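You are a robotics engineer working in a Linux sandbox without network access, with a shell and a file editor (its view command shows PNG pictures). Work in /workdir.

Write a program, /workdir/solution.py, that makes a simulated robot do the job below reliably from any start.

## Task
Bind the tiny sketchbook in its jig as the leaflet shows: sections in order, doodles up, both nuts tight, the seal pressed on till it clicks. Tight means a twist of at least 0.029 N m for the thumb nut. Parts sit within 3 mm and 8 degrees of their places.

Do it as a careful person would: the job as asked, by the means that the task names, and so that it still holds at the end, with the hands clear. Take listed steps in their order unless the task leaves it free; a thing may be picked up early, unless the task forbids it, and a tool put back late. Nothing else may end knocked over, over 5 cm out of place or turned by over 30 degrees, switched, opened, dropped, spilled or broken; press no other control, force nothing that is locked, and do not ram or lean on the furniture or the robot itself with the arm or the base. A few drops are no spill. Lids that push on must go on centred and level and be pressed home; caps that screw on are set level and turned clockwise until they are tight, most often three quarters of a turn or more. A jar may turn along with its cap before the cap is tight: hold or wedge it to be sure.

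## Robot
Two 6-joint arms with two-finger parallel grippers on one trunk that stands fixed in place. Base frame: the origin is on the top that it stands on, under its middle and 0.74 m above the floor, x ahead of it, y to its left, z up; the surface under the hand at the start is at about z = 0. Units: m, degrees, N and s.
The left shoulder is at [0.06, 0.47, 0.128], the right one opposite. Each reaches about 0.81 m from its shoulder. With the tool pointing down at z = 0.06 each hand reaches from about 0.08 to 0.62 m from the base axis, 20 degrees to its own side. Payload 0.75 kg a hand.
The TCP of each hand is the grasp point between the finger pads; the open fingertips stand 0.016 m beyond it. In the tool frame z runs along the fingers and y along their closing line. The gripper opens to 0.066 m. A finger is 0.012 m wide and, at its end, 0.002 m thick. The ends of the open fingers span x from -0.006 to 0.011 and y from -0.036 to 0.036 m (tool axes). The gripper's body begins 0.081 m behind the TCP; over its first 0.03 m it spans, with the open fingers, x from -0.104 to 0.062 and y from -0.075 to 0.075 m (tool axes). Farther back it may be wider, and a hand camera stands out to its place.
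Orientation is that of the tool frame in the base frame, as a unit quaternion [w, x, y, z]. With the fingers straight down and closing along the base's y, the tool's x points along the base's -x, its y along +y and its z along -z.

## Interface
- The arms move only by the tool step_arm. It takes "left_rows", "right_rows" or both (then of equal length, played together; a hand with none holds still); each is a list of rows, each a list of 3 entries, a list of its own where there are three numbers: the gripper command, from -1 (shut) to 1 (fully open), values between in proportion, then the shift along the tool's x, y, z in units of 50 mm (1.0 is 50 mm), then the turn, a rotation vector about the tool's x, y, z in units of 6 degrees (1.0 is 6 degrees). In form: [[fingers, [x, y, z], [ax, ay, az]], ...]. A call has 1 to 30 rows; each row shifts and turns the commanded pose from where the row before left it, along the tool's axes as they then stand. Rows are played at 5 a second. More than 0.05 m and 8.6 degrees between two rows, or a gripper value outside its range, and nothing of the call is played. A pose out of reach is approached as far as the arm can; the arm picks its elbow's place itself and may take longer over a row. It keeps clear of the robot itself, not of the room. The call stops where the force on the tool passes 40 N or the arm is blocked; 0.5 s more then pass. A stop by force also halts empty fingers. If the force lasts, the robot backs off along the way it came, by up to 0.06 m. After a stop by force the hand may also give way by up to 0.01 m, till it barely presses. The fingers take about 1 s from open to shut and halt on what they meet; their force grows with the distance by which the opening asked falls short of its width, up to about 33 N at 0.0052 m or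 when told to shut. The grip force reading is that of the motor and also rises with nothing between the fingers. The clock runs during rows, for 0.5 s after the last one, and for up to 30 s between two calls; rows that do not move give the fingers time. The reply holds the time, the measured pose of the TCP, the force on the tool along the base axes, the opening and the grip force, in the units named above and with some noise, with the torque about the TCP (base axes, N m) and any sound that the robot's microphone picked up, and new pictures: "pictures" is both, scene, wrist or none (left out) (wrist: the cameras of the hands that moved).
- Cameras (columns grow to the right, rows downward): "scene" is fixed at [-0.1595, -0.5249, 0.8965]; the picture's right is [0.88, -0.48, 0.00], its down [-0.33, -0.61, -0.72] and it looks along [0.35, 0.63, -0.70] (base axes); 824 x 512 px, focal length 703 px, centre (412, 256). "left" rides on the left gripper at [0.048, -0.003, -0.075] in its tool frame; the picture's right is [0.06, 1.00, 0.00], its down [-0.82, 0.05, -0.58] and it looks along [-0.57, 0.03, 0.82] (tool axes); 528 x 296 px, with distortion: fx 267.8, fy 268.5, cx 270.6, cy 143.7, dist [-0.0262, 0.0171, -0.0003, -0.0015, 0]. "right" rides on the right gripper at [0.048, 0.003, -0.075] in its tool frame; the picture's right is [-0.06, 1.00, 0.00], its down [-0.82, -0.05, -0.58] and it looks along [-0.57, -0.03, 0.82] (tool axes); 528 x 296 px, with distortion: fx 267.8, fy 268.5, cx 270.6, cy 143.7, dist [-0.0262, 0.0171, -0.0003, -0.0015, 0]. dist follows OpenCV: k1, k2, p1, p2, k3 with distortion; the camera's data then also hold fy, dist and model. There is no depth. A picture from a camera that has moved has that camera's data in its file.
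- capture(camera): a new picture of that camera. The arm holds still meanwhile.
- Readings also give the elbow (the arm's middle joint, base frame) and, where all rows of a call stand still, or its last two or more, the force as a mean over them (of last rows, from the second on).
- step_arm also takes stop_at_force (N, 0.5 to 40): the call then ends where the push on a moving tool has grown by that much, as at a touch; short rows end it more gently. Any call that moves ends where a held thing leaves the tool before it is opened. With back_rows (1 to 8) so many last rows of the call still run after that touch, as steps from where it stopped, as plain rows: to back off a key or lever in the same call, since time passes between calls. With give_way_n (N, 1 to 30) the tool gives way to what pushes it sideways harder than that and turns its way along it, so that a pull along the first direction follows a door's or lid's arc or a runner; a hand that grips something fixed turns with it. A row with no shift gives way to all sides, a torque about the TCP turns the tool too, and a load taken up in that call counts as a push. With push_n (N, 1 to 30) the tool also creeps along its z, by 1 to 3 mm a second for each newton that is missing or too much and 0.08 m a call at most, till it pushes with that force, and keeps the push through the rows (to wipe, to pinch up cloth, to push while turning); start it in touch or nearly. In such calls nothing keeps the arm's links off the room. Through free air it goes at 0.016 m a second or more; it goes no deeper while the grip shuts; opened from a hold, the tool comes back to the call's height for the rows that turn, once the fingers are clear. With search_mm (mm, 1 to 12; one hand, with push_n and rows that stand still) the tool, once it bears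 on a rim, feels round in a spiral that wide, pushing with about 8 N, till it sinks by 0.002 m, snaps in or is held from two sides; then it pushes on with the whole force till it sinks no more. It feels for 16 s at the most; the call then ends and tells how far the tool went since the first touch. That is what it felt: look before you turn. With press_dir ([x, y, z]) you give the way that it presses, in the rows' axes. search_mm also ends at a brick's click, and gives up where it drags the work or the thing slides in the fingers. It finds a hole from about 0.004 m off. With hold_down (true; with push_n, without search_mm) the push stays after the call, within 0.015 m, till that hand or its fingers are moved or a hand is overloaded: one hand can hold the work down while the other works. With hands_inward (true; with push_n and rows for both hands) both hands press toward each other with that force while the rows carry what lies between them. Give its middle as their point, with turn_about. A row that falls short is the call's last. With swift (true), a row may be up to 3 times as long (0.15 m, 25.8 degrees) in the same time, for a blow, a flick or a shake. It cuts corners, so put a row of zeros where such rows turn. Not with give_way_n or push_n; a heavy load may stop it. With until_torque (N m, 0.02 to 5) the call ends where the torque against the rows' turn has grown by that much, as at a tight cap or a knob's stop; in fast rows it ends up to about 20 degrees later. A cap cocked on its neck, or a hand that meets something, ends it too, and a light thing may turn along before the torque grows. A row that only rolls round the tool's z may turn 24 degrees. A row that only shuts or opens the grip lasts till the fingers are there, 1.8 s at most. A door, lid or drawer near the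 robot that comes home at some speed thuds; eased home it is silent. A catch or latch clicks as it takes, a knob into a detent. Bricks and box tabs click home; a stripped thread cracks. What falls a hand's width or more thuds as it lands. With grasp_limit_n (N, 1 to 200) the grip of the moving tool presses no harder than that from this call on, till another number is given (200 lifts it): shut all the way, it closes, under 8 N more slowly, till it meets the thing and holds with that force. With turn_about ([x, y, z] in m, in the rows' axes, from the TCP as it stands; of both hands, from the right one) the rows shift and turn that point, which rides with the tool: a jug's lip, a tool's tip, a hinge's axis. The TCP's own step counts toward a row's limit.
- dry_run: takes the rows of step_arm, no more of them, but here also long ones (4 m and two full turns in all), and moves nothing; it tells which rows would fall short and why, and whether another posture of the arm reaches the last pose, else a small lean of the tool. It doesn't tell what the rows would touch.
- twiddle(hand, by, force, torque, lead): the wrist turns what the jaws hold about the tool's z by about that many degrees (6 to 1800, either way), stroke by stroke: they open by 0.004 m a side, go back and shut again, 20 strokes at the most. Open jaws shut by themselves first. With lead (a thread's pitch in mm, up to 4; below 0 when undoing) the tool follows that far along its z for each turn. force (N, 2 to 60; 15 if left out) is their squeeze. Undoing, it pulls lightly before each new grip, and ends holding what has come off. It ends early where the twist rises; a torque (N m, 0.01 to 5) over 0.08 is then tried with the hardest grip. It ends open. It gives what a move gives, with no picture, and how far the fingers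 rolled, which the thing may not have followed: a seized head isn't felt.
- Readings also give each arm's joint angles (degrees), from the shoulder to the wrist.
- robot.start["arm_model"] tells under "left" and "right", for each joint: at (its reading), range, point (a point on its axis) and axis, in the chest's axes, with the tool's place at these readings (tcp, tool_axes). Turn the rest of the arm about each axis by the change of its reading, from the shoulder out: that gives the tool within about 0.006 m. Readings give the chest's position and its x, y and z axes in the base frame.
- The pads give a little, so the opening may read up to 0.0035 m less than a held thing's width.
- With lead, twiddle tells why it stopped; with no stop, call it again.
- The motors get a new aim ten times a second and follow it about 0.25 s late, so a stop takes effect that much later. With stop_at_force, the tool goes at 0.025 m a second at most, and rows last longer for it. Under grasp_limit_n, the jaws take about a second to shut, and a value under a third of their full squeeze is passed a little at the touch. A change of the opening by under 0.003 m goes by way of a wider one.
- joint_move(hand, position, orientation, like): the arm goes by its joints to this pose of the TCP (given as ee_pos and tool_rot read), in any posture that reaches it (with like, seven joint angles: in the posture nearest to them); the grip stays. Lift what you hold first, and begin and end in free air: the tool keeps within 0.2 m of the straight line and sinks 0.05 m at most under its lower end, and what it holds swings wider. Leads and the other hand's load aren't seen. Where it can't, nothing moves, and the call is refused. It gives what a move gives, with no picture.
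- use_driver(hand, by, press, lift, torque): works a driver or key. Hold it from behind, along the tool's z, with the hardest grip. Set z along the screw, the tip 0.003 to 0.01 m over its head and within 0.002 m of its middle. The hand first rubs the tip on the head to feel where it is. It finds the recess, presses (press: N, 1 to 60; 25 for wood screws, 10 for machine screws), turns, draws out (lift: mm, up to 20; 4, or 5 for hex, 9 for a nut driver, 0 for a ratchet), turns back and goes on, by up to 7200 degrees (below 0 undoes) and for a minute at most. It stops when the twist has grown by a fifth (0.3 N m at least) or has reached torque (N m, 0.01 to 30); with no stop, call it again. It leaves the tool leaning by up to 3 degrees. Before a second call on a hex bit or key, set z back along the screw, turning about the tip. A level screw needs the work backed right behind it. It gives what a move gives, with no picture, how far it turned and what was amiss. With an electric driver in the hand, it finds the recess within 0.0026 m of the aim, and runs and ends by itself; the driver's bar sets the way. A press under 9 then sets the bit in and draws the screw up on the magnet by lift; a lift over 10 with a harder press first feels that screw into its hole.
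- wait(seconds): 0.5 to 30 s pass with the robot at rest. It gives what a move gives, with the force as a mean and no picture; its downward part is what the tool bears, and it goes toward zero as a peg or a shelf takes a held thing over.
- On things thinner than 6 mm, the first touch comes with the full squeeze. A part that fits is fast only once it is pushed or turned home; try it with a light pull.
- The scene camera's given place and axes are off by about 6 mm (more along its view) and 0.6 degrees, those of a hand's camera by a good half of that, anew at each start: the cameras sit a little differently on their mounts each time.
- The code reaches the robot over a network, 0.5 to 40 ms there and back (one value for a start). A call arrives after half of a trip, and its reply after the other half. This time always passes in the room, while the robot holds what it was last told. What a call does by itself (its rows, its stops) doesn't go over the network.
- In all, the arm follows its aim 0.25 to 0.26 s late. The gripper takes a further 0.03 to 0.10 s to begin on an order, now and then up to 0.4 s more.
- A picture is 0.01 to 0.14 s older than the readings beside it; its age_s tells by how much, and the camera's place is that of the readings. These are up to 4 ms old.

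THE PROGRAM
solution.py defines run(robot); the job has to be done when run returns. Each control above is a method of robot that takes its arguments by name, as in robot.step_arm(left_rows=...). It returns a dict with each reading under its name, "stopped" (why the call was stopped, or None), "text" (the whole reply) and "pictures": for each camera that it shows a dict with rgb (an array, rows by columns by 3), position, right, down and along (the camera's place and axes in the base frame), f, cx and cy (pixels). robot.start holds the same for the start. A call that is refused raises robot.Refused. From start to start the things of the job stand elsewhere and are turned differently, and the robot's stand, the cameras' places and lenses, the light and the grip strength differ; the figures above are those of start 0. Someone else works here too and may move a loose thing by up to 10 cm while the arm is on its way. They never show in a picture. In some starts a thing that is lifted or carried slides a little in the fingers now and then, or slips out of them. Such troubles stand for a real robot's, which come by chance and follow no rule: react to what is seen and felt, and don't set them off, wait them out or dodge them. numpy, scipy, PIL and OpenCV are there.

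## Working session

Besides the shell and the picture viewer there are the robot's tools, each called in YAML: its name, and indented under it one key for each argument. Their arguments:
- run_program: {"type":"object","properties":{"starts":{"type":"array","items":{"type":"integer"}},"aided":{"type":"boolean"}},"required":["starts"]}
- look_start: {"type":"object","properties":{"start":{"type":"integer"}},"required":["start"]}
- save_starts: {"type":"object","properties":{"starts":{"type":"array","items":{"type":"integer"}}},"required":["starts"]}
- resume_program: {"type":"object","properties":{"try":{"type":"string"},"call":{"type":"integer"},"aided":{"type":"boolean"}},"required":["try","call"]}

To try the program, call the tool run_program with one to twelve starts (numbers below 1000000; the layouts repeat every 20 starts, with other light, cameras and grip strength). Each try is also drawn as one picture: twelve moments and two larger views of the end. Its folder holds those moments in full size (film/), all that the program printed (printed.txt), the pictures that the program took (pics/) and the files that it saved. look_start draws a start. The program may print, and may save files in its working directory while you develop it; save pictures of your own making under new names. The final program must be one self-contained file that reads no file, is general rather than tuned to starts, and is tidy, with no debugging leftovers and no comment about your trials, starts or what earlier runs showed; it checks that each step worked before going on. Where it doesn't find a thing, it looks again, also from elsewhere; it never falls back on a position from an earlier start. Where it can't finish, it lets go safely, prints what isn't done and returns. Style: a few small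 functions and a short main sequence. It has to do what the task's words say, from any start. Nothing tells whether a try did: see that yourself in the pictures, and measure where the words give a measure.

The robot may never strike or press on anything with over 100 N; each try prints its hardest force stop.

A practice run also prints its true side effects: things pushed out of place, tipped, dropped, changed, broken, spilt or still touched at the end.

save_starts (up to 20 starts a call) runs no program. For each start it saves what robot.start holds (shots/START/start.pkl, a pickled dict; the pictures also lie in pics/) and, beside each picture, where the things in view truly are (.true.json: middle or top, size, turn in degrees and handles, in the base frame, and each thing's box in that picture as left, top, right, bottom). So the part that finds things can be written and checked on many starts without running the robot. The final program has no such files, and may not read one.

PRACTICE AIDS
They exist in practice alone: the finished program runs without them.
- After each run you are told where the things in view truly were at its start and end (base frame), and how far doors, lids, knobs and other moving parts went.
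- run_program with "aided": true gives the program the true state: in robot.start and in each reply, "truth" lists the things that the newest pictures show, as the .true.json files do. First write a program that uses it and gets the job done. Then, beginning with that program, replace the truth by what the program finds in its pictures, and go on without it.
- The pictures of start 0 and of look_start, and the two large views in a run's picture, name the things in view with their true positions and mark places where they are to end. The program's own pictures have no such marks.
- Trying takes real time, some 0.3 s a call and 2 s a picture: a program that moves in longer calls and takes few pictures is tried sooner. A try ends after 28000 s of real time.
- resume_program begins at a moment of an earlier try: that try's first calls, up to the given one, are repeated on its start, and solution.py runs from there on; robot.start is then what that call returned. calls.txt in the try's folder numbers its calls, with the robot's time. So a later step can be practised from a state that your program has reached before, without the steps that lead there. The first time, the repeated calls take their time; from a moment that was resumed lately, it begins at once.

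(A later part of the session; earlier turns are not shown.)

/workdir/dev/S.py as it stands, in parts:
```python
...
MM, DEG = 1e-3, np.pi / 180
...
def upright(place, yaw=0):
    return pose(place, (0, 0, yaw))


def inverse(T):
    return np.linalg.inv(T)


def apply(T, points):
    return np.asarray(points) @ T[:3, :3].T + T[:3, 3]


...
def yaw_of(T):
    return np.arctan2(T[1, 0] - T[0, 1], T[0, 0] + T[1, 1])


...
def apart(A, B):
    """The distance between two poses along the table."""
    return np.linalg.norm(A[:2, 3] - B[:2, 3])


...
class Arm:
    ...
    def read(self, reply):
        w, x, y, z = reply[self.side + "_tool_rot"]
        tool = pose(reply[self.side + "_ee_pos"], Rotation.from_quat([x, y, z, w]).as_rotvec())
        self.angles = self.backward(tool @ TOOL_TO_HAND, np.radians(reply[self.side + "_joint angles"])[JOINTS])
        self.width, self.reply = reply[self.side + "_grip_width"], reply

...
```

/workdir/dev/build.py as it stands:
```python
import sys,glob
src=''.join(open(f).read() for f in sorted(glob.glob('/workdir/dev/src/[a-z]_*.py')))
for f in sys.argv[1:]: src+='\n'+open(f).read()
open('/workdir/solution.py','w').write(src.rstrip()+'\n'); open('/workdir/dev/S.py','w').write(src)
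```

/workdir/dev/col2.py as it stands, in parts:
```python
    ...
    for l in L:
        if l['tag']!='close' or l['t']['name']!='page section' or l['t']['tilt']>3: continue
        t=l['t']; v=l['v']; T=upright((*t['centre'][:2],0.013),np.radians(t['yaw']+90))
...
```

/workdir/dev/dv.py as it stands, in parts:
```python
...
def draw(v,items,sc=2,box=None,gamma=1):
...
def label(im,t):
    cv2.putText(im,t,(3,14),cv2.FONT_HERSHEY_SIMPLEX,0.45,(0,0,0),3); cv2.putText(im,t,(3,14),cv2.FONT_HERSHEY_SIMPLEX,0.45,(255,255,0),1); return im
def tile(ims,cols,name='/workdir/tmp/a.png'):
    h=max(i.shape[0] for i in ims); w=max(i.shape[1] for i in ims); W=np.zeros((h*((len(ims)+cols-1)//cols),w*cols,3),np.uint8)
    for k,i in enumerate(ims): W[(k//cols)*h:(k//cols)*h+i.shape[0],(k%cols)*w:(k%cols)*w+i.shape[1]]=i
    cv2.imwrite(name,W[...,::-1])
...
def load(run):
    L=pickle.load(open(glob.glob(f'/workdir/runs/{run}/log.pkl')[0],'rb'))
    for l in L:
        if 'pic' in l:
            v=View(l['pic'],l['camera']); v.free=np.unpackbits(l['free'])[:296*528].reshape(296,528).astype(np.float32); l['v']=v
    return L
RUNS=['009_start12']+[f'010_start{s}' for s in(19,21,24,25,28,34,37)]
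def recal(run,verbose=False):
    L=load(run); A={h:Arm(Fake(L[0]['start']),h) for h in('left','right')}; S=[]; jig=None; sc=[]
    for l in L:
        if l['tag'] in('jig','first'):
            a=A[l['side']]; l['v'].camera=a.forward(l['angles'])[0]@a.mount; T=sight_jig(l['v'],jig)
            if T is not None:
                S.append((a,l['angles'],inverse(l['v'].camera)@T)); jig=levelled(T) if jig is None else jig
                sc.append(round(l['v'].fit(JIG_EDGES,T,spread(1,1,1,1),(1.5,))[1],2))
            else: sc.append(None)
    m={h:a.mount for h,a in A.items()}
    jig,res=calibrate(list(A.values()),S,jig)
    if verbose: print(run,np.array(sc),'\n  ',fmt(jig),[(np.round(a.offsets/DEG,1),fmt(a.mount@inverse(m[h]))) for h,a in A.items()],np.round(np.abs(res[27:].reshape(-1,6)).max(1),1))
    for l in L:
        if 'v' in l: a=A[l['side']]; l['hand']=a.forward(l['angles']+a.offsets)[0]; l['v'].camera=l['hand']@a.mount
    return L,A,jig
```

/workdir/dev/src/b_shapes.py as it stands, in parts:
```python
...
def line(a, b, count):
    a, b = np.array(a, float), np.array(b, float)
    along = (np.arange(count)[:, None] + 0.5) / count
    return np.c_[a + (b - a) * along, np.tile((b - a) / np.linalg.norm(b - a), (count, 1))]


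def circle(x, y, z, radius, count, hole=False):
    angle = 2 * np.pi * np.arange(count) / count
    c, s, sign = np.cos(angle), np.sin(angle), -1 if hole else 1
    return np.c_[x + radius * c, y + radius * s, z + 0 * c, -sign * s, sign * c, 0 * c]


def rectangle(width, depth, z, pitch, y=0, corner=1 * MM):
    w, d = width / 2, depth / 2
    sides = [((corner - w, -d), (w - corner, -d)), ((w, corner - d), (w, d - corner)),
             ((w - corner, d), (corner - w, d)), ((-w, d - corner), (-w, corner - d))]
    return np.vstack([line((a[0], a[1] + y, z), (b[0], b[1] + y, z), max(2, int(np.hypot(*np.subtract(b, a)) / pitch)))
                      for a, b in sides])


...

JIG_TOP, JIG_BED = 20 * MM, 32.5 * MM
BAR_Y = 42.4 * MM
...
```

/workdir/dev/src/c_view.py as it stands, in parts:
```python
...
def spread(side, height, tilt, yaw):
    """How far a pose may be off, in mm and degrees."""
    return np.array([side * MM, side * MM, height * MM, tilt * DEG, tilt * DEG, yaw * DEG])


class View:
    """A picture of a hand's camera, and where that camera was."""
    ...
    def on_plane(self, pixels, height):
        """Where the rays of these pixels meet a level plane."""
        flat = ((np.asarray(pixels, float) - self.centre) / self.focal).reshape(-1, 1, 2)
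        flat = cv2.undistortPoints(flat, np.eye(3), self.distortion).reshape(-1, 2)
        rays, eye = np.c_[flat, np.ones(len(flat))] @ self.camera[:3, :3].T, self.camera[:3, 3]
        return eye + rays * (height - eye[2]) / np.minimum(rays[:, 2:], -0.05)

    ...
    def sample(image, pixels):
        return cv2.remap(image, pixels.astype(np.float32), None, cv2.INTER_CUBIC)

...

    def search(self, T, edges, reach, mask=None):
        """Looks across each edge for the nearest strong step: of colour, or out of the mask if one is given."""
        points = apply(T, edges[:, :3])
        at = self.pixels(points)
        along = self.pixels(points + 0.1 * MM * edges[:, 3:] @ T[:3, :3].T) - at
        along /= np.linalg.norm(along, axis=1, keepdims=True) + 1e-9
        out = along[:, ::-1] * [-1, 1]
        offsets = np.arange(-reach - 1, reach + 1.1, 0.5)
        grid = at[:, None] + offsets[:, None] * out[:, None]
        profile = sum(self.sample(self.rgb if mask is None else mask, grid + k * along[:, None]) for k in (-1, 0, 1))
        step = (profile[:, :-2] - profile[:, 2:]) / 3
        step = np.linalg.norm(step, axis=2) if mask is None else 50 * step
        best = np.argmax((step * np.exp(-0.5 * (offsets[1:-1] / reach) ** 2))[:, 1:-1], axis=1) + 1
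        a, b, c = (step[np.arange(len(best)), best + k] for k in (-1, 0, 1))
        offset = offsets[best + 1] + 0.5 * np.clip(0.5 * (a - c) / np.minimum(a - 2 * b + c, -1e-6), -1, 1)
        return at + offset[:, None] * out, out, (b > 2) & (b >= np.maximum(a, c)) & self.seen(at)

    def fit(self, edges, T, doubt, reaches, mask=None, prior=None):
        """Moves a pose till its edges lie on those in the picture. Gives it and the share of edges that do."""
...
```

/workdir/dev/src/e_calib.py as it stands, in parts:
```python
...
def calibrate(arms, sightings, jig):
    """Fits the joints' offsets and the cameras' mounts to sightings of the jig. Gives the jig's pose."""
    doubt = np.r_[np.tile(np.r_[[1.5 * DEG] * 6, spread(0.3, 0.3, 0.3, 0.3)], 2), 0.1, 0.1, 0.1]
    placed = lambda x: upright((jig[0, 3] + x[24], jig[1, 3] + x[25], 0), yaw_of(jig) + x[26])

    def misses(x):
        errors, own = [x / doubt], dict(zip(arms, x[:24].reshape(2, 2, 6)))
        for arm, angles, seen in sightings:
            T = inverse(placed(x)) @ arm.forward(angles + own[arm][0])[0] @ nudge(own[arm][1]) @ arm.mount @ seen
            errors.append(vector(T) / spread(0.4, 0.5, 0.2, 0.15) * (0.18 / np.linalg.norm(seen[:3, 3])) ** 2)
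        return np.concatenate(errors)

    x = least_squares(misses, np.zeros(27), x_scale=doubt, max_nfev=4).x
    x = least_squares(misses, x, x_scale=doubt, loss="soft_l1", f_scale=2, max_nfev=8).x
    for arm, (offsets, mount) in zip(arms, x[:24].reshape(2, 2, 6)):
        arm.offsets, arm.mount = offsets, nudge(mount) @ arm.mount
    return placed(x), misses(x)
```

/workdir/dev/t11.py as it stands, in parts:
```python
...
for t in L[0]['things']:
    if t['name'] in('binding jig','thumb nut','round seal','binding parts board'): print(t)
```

View /workdir/tmp/a.png

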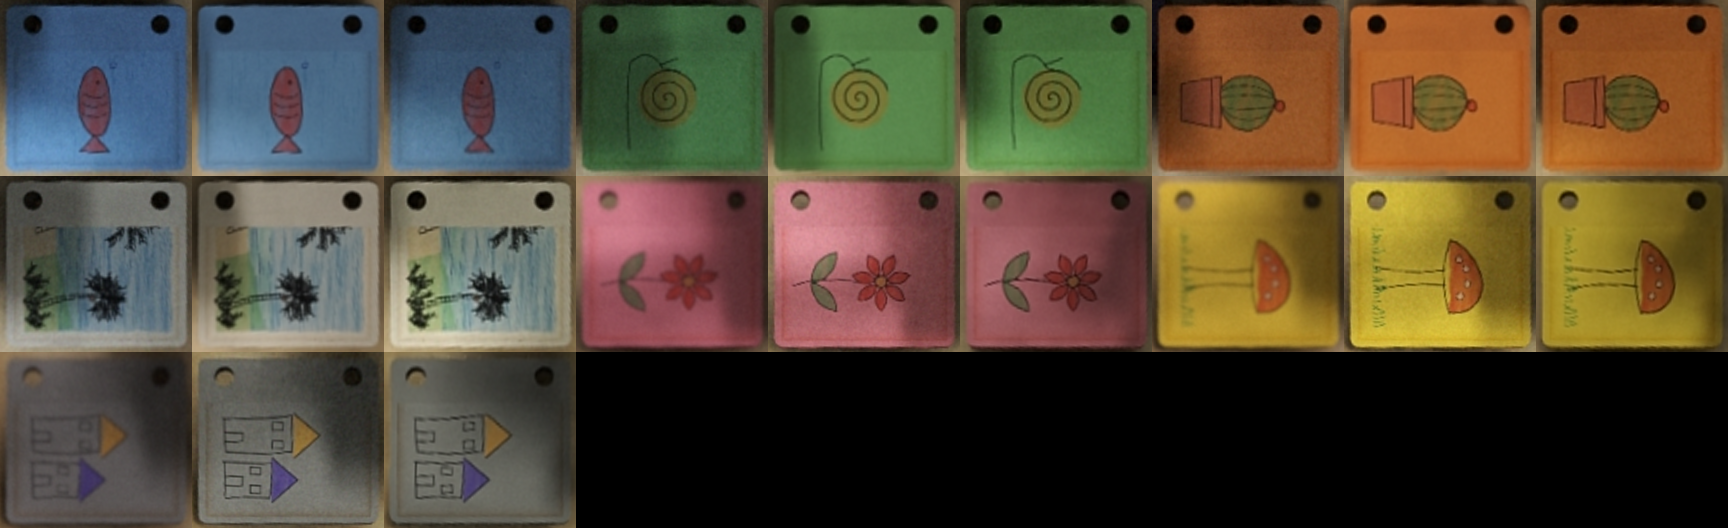

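```bash
cd /workdir/dev; python - <<'E'
import re
s=open('src/b_shapes.py').read()
s=s.replace("JIG_TOP, JIG_BED = 20 * MM, 32.5 * MM","JIG_TOP, JIG_BED = 22 * MM, 34.5 * MM")
open('src/b_shapes.py','w').write(s)
s=open('src/e_calib.py').read()
s=s.replace("return placed(x), misses(x)","return placed(x)")
open('src/e_calib.py','w').write(s)
s=open('dv.py').read()
s=s.replace("jig,res=calibrate(list(A.values()),S,jig)","jig=calibrate(list(A.values()),S,jig)").replace(",np.round(np.abs(res[27:].reshape(-1,6)).max(1),1))",")")
open('dv.py','w').write(s)
E
cat > src/f_parts.py <<'E'
# ---------------------------------------------------------------- the parts and how they are found

POST_X, POST_Y, POST_TOP = 16 * MM, 17 * MM, 26 * MM
STUD_Y, STUD_TOP = -8 * MM, 6 * MM


def chroma(rgb):
    """Red over green, blue over green, and brightness, all as logarithms."""
    r, g, b = np.moveaxis(np.log(np.maximum(rgb, 0) + 3), -1, 0)
    return np.stack([r - g, b - g, (r + g + b) / 3], -1)


def patch(xs, ys, z):
    return np.array([[x * MM, y * MM, z] for x in xs for y in ys])


class Plate:
    """A flat part with two holes. Its colour, at the margin and on the face, is chroma over that of the table."""
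    turns = np.arange(0, 360, 12) * DEG
    tilt = 4

    def __init__(self, name, colour, face=0.0, size=(45, 41.2, 2), hole_y=16):
        self.name, self.colour, self.face, self.hole_y = name, np.array(colour), face, hole_y * MM
        self.width, self.depth, self.height = np.array(size) * MM
        self.holes = [(x, self.hole_y, 2.35 * MM) for x in (-POST_X, POST_X)]

    def edges(self, eye):
        return np.vstack([rectangle(self.width, self.depth, self.height, 2.5 * MM, corner=3 * MM)]
                         + [circle(x, y, self.height, radius, 10, hole=True) for x, y, radius in self.holes])

    def beyond(self, x, y):
        """How far points lie outside the outline."""
        return np.maximum(np.abs(x) - self.width / 2, np.abs(y) - self.depth / 2)

    def stencil(self, x, y):
        """Weights that add up the likeness on the part's margin less that around it and in its holes."""
        out = self.beyond(x, y)
        holes = sum(np.hypot(x - a, y - b) < radius for a, b, radius in self.holes) > 0
        regions = [((out < -0.5 * MM) & (out > -4 * MM) & ~holes, 1), ((out > MM) & (out < 4 * MM), -0.7), (holes, -0.3)]
        return sum(region * weight / max(region.sum(), 1) for region, weight in regions)

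    def likeness(self, tints):
        blur = 0.05 + 0.3 * np.linalg.norm(self.colour)
        return np.exp(-0.5 * np.sum((tints[..., :2] - self.colour) ** 2, -1) / blur ** 2)

    def looks_right(self, view, T):
        margin = np.median(view.tints_at(T, patch(range(-10, 11, 2), (15, 17), self.height)), 0)
        face = view.tints_at(T, patch(range(-14, 15, 2), range(-16, 9, 2), self.height)).mean(0)
        return self.likeness(margin) > 0.4 and abs(face[0] - margin[0] - self.face) < 0.08


class FrontCover(Plate):
    def __init__(self, name):
        super().__init__(name, (0.22, 0.52), size=(49.8, 43.8, 2), hole_y=17)

    def edges(self, eye):
        """The cover is dark all over: where a wall faces the eye, the foot of that wall is the outline."""
        edges = super().edges(eye)
        facing = np.sum(edges[:, [4, 3]] * [1, -1] * (eye[:2] - edges[:, :2]), 1) > 0
        return edges - np.outer(facing, [0, 0, self.height, 0, 0, 0])

    def likeness(self, tints):
        return np.clip(4 * (tints[..., 0] + tints[..., 1]) - 1, 0, 1) * np.clip(6 * (tints[..., 1] - tints[..., 0]), 0, 1) \
            * np.clip(12 * tints[..., 0], 0, 1)

    def brass(self, view, T, points):
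        return np.all(view.tints_at(T, points)[:, 1] < 0.1)

    def looks_right(self, view, T):
        return self.brass(view, T, [[0, STUD_Y, STUD_TOP - MM]])


class BackCover(FrontCover):
    tilt = 12

    def __init__(self, name):
        super().__init__(name)
        self.holes = []

    def edges(self, eye):
        """The plate's outline, and the flanks and tips of the posts."""
        edges = [super().edges(eye)]
        for x in (-POST_X, POST_X):
            turned = upright((x, POST_Y, 0), np.arctan2(eye[1] - POST_Y, eye[0] - x) + np.pi / 2)
            corners = [(2 * MM, 0, 17 * MM), (2 * MM, 0, 23 * MM), (1 * MM, 0, POST_TOP)]
            flank = np.vstack([line(*corners[:2], 5), line(*corners[1:], 3)])
            post = np.vstack([flank, flank * [-1, 1, 1, 1, -1, -1], circle(0, 0, POST_TOP, 1 * MM, 12)[2:5]])
            edges.append(np.c_[apply(turned, post[:, :3]), post[:, 3:] @ turned[:3, :3].T])
        return np.vstack(edges)

    def looks_right(self, view, T):
        return self.brass(view, T, patch((-16, 16), (17,), 21 * MM))


class Strip(Plate):
    turns = np.arange(0, 180, 8) * DEG
    tilt = 1

    def __init__(self, name):
        super().__init__(name, (0.2, -0.7), size=(45.8, 9.4, 3), hole_y=0)

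    def likeness(self, tints):
        return 0.8 * tints[..., 2] - 1.2 * tints[..., 1]

    def looks_right(self, view, T):
        return np.median(view.tints_at(T, patch(range(-10, 11, 2), (0,), self.height))[:, 1]) < -0.2


class Nut(Strip):
    turns = [0]
    tilt = 0.1

    def __init__(self, name):
        self.name, self.width, self.depth, self.height, self.hole_y = name, 12 * MM, 12 * MM, 9 * MM, 0
        self.holes = [(0, 0, 2 * MM)]

    def edges(self, eye):
        return np.vstack([circle(0, 0, self.height, 5.9 * MM, 24), circle(0, 0, self.height, 2.1 * MM, 16, hole=True)])

    def beyond(self, x, y):
        return np.hypot(x, y) - self.width / 2

    def looks_right(self, view, T):
        ring, hole = view.tints_at(T, circle(0, 0, self.height, 4 * MM, 12)[:, :3]), view.tints_at(T, [[0, 0, self.height]])
        return np.median(ring[:, 1]) < -0.2 and ring[:, 2].min() > hole[0, 2]


class Seal(Nut):
    def __init__(self, name):
        super().__init__(name)
        self.height, self.holes = 8 * MM, []

    def edges(self, eye):
        rim = circle(0, 0, 5.5 * MM, 5.9 * MM, 40)
        return rim[np.sum(rim[:, :2] * eye[:2], 1) < 0.6 * 5.9 * MM * np.linalg.norm(eye[:2])]

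    def stencil(self, x, y):
        dome, rim = np.hypot(x, y) < 3.5 * MM, np.abs(np.hypot(x, y) - 6.5 * MM) < 1.2 * MM
        return dome / dome.sum() - rim / rim.sum()

    def likeness(self, tints):
        return tints[..., 2] + tints[..., 1]

    def looks_right(self, view, T):
        dome = view.tints_at(T, circle(0, 0, 7.5 * MM, 2 * MM, 12)[:, :3]).mean(0)
        return np.hypot(dome[0], dome[1] - 0.1) < 0.15


PAGES = [Plate("white section", (-0.02, 0.12), -0.16), Plate("pink section", (0.48, 0.26), 0.01),
         Plate("blue section", (-0.40, 0.47), 0.12), Plate("yellow section", (0.11, -0.89), 0.09),
         Plate("green section", (-0.45, -0.28), 0.09), Plate("orange section", (0.50, -0.53), -0.10),
         Plate("grey section", (-0.02, 0.13), 0.02)]
BACK, FRONT, STRIP = BackCover("back cover"), FrontCover("front cover"), Strip("spine strip")
NUT, SEAL = Nut("thumb nut"), Seal("seal")


def guesses(view, part, middle, radius, count):
    """Level poses, within a radius of a point, at which the picture is most like the part."""
    x, y = np.meshgrid(*[np.arange(-radius - 35 * MM, radius + 35 * MM, MM)] * 2)
    pixels = view.pixels(middle + np.dstack([x, y, np.full_like(x, part.height)]))
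    seen = view.sample(cv2.erode(view.free, np.ones((5, 5)), borderValue=0), pixels) > 0.9
    plan = view.sample(part.likeness(view.tints).astype(np.float32), pixels) * seen
    a, b = np.meshgrid(*[np.arange(-38, 39) * MM] * 2)
    scores = []
    for yaw in part.turns:
        stencil = part.stencil(a * np.cos(yaw) + b * np.sin(yaw), b * np.cos(yaw) - a * np.sin(yaw))
        scores.append(cv2.filter2D(plan, -1, stencil) * seen * (np.hypot(x, y) < radius))
    best, turn = np.max(scores, 0), np.argmax(scores, 0)
    peaks = np.flatnonzero((best == cv2.dilate(best, np.ones((11, 11)))) & (best > 0.15))
    return [upright(middle + [x.flat[i], y.flat[i], 0], part.turns[turn.flat[i]])
            for i in peaks[np.argsort(-best.flat[peaks])][:count]]


def refine(view, part, T, doubt):
    """Fits a part to the picture: first to where its colour ends, then to the edges. Gives its pose and a score."""
    prior, scale = T, view.focal[0] * MM / np.linalg.norm(view.camera[:3, 3] - T[:3, 3])
    for reaches, mask in ((np.array([3, 2]) * scale + 1, part.likeness(view.tints).astype(np.float32)), ((2, 1.5), None)):
        T, score = view.fit(part.edges(apply(inverse(T), view.camera[:3, 3])), T, doubt, reaches, mask, prior)
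    return T, score * part.looks_right(view, T)


def spot(view, part, middle, radius):
    """All good fits of a part within a radius of a point, the best first."""
    starts = guesses(view, part, middle, radius, 5)
    if part.depth > 20 * MM:
        starts = [T @ upright((0, 0, 0), k * np.pi / 2) for T in starts[:3] for k in range(4)]
    fits = [refine(view, part, T, spread(10, 8 if part.tilt > 1 else 1, part.tilt, 15 if len(part.turns) > 1 else 0.01)) for T in starts]
    return sorted([fit for fit in fits if fit[1] > 0.0], key=lambda fit: -fit[1])
E
python - <<'E'
s=open('/workdir/dev/src/c_view.py').read()
s=s.replace('''    def search(self, T, edges''','''    def tints_at(self, T, points):
        return self.sample(self.tints, self.pixels(apply(T, points))[None])[0]

    def search(self, T, edges''')
open('/workdir/dev/src/c_view.py','w').write(s)
E
python build.py
cat > mk.py <<'E'
from dv import *
for run in RUNS:
    L,A,jig=recal(run); W={}
    ring=apply(jig,rectangle(.15,.17,0,.005)[:,:3])
    for h in('left','right'):
        c=[]
        for l in L:
            if l['tag']=='jig' and l['side']==h:
                p=l['v'].pixels(ring); c.append(l['v'].sample(l['v'].rgb,p[None])[0][l['v'].seen(p)])
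        W[h]=chroma(np.median(np.vstack(c),0))
    for l in L:
        if 'v' in l: l['white']=W[l['side']]; l['camera']=l['v'].camera; del l['v']
    pickle.dump((L,jig),open(f'/workdir/tmp/{run}.pkl','wb'))
E
python mk.py
cat >> dv.py <<'E'

def views(L):
    for l in L:
        if 'pic' in l:
            v=View(l['pic'],l['camera']); v.free=np.unpackbits(l['free'])[:296*528].reshape(296,528).astype(np.float32); l['v']=v
            v.tints=(chroma(cv2.GaussianBlur(v.rgb,(0,0),0.7))-l['white']).astype(np.float32)
    return L
def data(run):
    L,jig=pickle.load(open(f'/workdir/tmp/{run}.pkl','rb')); return views(L),jig
def overlay(v,part,T,col=(0,255,0)): return (v.pixels(apply(T,part.edges(apply(inverse(T),v.camera[:3,3]))[:,:3])),col)
E
cat > t12.py <<'E'
from dv import *
import time,sys
ALL=PAGES+[BACK,FRONT,STRIP,NUT,SEAL]
for run in RUNS:
    L,jig=data(run); TH=L[0]['things']; t0=time.time(); out=[]
    for part in ALL:
        nm={'seal':'round seal'}.get(part.name,'page section' if 'section' in part.name else part.name); good=[];bad=[]
        for l in L:
            if l['tag']!='survey': continue
            v=l['v']; m=v.on_plane([v.centre],0.013)[0]
            F=spot(v,part,m,0.2); seen=[]
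            for T,sc in F:
                if any(apart(T,S)<0.015 for S in seen): continue
                seen.append(T)
                t=min([t for t in TH if t['name']==nm],key=lambda t:np.linalg.norm(T[:2,3]-t['centre'][:2]))
                ok=np.linalg.norm(T[:2,3]-t['centre'][:2])<0.016
                per={NUT:1e-3,SEAL:1e-3,STRIP:np.pi}.get(part,2*np.pi)
                if ok and abs((yaw_of(T)-np.radians(t['yaw']+90)+per/2)%per-per/2)>0.2: bad.append(f'Y{sc:.2f}')
                elif ok: good.append(f'{sc:.2f}')
                elif sc>0.4: bad.append(f'{sc:.2f}')
        out.append(f"{part.name[:5]}:{','.join(good)}"+(f"!{','.join(bad)}" if bad else ''))
    print(run,round(time.time()-t0),' '.join(out).replace('0.','.'),flush=True)
E
python t12.py
```

```text
Traceback (most recent call last):
  File "/workdir/dev/t12.py", line 11, in <module>
    F=spot(v,part,m,0.2); seen=[]
  File "/workdir/dev/S.py", line 550, in spot
    starts = guesses(view, part, middle, radius, 5)
  File "/workdir/dev/S.py", line 532, in guesses
    stencil = part.stencil(a * np.cos(yaw) + b * np.sin(yaw), b * np.cos(yaw) - a * np.sin(yaw))
  File "/workdir/dev/S.py", line 406, in stencil
    return sum(region * weight / max(region.sum(), 1) for region, weight in regions)
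  File "/workdir/dev/S.py", line 406, in <genexpr>
    return sum(region * weight / max(region.sum(), 1) for region, weight in regions)
                                     ^^^^^^^^^^
AttributeError: 'bool' object has no attribute 'sum'
```

```bash
cd /workdir/dev; sed -i 's/max(region.sum(), 1) for region/max(np.sum(region), 1) for region/; s/holes = sum(np.hypot(x - a, y - b) < radius for a, b, radius in self.holes) > 0/holes = np.any([np.hypot(x - a, y - b) < radius for a, b, radius in self.holes], 0)/' src/f_parts.py; python build.py; python t12.py
```

```text
009_start12 31 white:.97 pink :.73,.73!Y.46,Y.47 blue :.97!Y.82,Y.51 yello:.79!Y.30 green:.87,.87 orang:.83!Y.82,.51 grey :.72,.81!.64,.55,Y.82,.58,.52,.64,.64,.59,.67 back :.95,.58!.52,.41,.52 front:.63!.42,.47,.40,.45 spine:!.44,.65,.47,.44,.44,.52,.50,.41 thumb:.80!.50,.45 seal:.46!.61,.46,.81,.57
010_start19 30 white: pink :.87!.55 blue :.76 yello:.91!Y.44,.48 green:.83 orang:.88 grey :.82,.90!.66,.61,.51,Y.87,.42,.73,.71 back :.56!Y.61,.65 front:.86!.44,.45,.51,.44 spine:.89!.61,.59,.48,.61,.43,.74,.65,.59,.59,.46 thumb:!.68,.50 seal:.75,.69!.68,.57,.50,.64,.57,.43
010_start21 27 white:.95,.94 pink :.85!.47 blue :.97 yello:.90,.95!.56 green:.87 orang:.90!.46,.42 grey :.88!.54,.53,.44,Y.81,.45,Y.82,.42,.61,.53 back :.67,.75!.70,.68 front:.93!Y.64 spine:!.48,.69,.69,.57,.43,.70,.65,.65 thumb:!.42,.45,.60,.57,.55 seal:.82,.46!.54,.46,.54,.50,.43,.66
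010_start24 31 white:.90,.82 pink :.94!Y.53 blue : yello:.97!.44,.51 green:.86 orang:.90,.86!.45,.53 grey :.85!.58,.58,.47,Y.76,.59,.57,Y.83,.59,.51,Y.71 back :.72!.61 front:.85!Y.68 spine:.93!.46,.41,.70,.59,.48,.63,.46 thumb:!.47,.43,.60 seal:.75,.68!.55,.76,.57,.57,.43,.53
010_start25 27 white:.97 pink :.91 blue :.91 yello:.90!.45 green:.90,.95 orang:.94!.44 grey :.82,.92!.63,.51,.53,.51,.49,Y.83,.57,Y.50 back :.81!Y.54 front:.85!.40 spine:.98!.52,.48,.47,.67,.61,.48,.57,.48 thumb:!.57,.57,.45 seal:.38,.72!.87,.79
010_start28 29 white:1.00,.95 pink :.79 blue :!.50 yello:.91!.46 green:.90 orang:.91,.90,.88!.46,.46 grey :.54!.62,.49,Y.79,.52,Y.83,Y.77,.55,.63,.51 back :!.42,.51 front:.85!.43,.58 spine:.94!.56,.48,.48,.44,.67,.41,.65,.57,.46,.43,.57,.46 thumb:!.60,.50,.57 seal:.32,.57!.52,.64,.62,.54
010_start34 28 white:.65,.67 pink :.85!.56 blue :.88 yello:.85!.50 green:.88 orang:.88 grey :.56,.79!.45,.44,.42,Y.68,.50,.46,.54,Y.95,.59 back :.79!.49 front:.76!.46,.44 spine:.81,.83!.56,.50,.46,.65,.44,.72,.61,.44 thumb:!.57,.65,.59,.53 seal:.36,.71!.64,.59,.54,.50,.71,.57,.50,.57
010_start37 26 white:.95 pink :.65,.86,.40 blue :.98 yello:.85 green:.92,.83 orang:.62!Y.44 grey :.86,.88!.54,Y.82,.43,.43,.41 back :.69,.43!.61,.83,.42 front:.77,.84 spine:.85!.46,.43,.41,.63,.44 thumb:!.68,.42 seal:.50!.64,.59,.48,.46,.41,.45
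```

```bash
cd /workdir/dev; python - <<'E'
s=open('src/f_parts.py').read()
i=s.index('def guesses(')
s=s[:i]+'''def correlation(total, mean, square):
    """From the sums of a likeness under a stencil, how well the two agree, from -1 to 1."""
    return total / np.sqrt(np.maximum(2 * square - mean ** 2, 0) + 0.02)


def guesses(view, part, middle, radius, count):
    """Level poses, within a radius of a point, at which the picture is most like the part."""
    x, y = np.meshgrid(*[np.arange(-radius - 35 * MM, radius + 35 * MM, MM)] * 2)
    pixels = view.pixels(middle + np.dstack([x, y, np.full_like(x, part.height)]))
    seen = view.sample(view.free, pixels) > 0.9
    plan = view.sample(part.likeness(view.tints).astype(np.float32), pixels) * seen
    a, b = np.meshgrid(*[np.arange(-38, 39) * MM] * 2)
    scores = []
    for yaw in part.turns:
        stencil = part.stencil(a * np.cos(yaw) + b * np.sin(yaw), b * np.cos(yaw) - a * np.sin(yaw))
        sums = [cv2.filter2D(f, -1, k) for f, k in ((plan, stencil), (plan, abs(stencil)), (plan ** 2, abs(stencil)))]
        scores.append(correlation(*sums) * seen * (np.hypot(x, y) < radius))
    best, turn = np.max(scores, 0), np.argmax(scores, 0)
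    peaks = np.flatnonzero((best == cv2.dilate(best, np.ones((15, 15)))) & (best > 0.3))
    return [upright(middle + [x.flat[i], y.flat[i], 0], part.turns[turn.flat[i]])
            for i in peaks[np.argsort(-best.flat[peaks])][:count]]


def agreement(view, part, T):
    x, y = np.mgrid[-30:30:0.6, -27:27:0.6].reshape(2, -1) * MM
    points = np.c_[x, y, np.full_like(x, part.height)]
    stencil = part.stencil(x, y)
    stencil, points = stencil[stencil != 0], points[stencil != 0]
    stencil = stencil * view.seen(view.pixels(apply(T, points)))
    inside, outside = np.maximum(stencil, 0), np.maximum(-stencil, 0)
    if min(inside.sum(), outside.sum()) < 0.5:
        return 0
    stencil, likeness = inside / inside.sum() - outside / outside.sum(), part.likeness(view.tints_at(T, points))
    return correlation(stencil @ likeness, abs(stencil) @ likeness, abs(stencil) @ likeness ** 2)


def refine(view, part, T, doubt):
    """Fits a part to the picture: first to where its colour ends, then to the edges. Gives its pose and a score."""
    prior, scale = T, view.focal[0] * MM / np.linalg.norm(view.camera[:3, 3] - T[:3, 3])
    for reaches, mask in ((np.array([3, 2]) * scale + 1, part.likeness(view.tints).astype(np.float32)), ((2, 1.5), None)):
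        T, score = view.fit(part.edges(apply(inverse(T), view.camera[:3, 3])), T, doubt, reaches, mask, prior)
    return T, score * agreement(view, part, T)


def spot(view, part, middle, radius):
    """All good fits of a part within a radius of a point, the best first."""
    found = []
    doubt = spread(10, 8 if part.tilt > 1 else 1, part.tilt, 15 if len(part.turns) > 1 else 0.01)
    for T in guesses(view, part, middle, radius, 4):
        fits = [refine(view, part, T @ upright((0, 0, 0), k * np.pi / 2), doubt) for k in range(4 if part.depth > 20 * MM else 1)]
        T, score = max(fits, key=lambda fit: fit[1])
        if part.looks_right(view, T):
            found.append((T, score))
    return sorted(found, key=lambda fit: -fit[1])
'''
open('src/f_parts.py','w').write(s)
E
python build.py; sed -i 's/elif sc>0.4/elif sc>0.25/' t12.py; python t12.py
```

```text
009_start12 65 white:.64 pink :.48!Y.48 blue :.55 yello:.52!Y.14 green:.47,.44 orang:.57!Y.40 grey :.52,.64!Y.66 back :.48 front:.33 spine:.35!.27,.26 thumb:.42,.29!.35 seal:.22!.38,.36,.30
010_start19 66 white: pink :.61 blue :.45 yello:.54 green:.58 orang:.65 grey :.79!Y.57,Y.74 back :!Y.24 front:.45 spine:.60,.66!.26,.38,.29 thumb:!.30,.39,.34 seal:.33,.37!.27,.39
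010_start21 60 white:.67 pink :.60 blue :.65 yello:.67,.60 green:.55 orang:.61 grey :.71 back : front:.49 spine:.77!.34,.27,.36,.31,.31 thumb:.33,.19!.31 seal:.15,.22!.27,.25
010_start24 64 white:.65 pink :.74 blue : yello:.75 green:.63 orang:.53,.68!Y.24 grey :.70!Y.65 back :.61 front:.42 spine:.73!.32,.37,.27 thumb:.59,.46,.53!.27,.25,.26 seal:.45,.21!.31
010_start25 67 white:.65 pink :.67 blue :.68 yello:.70 green:.63,.42 orang:.68 grey :.69,.86!.26 back :.65 front:.44 spine:.66,.76!.33,.29 thumb:.50,.33!.39,.31,.32,.30 seal:.40!.35,.53
010_start28 65 white:.75 pink :.60 blue : yello:.67 green:.74 orang:.63,.69,.71 grey :.58!Y.67,Y.00 back : front:.42 spine:.28,.76!.31,.38,.34,.32,.26 thumb:!.28,.27,.41 seal:.19,.24!.27,.45,.26
010_start34 68 white:.36 pink :.58 blue :.63 yello:.61 green:.71 orang:.69 grey :.60,.69 back : front: spine:.55,.65!.36,.32,.33 thumb:!.29,.34,.31,.35,.31,.31 seal:.19,.36!.32,.29,.31
010_start37 71 white: pink :.63 blue : yello:.57 green:.47!Y.25 orang: grey :.60,.70!Y.68 back :.63 front:.44!Y.24 spine:.66!.31 thumb:!.31,.38,.38 seal:.21!.32
```

```bash
cd /workdir/dev; cat > t13.py <<'E'
from dv import *
ims=[]
for run,side,k,parts in (('010_start19','right',0,(NUT,SEAL)),('010_start34','right',1,(NUT,SEAL)),('010_start37','left',2,(PAGES[0],PAGES[2])),('010_start34','left',2,(BACK,PAGES[0])),('010_start19','left',1,(BACK,PAGES[0]))):
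    L,jig=data(run); v=[l for l in L if l['tag']=='survey' and l['side']==side][k]['v']
    ims.append(label(draw(v,[],1),run))
    for p in parts:
        f=p.likeness(v.tints); lo,hi=(0,1) if p.depth>.02 else(-1,1); ims.append(label(np.repeat(np.clip((f-lo)/(hi-lo)*255,0,255).astype(np.uint8)[...,None],3,2),p.name))
tile(ims,3)
E
python t13.py
```

```text
(no output)
```

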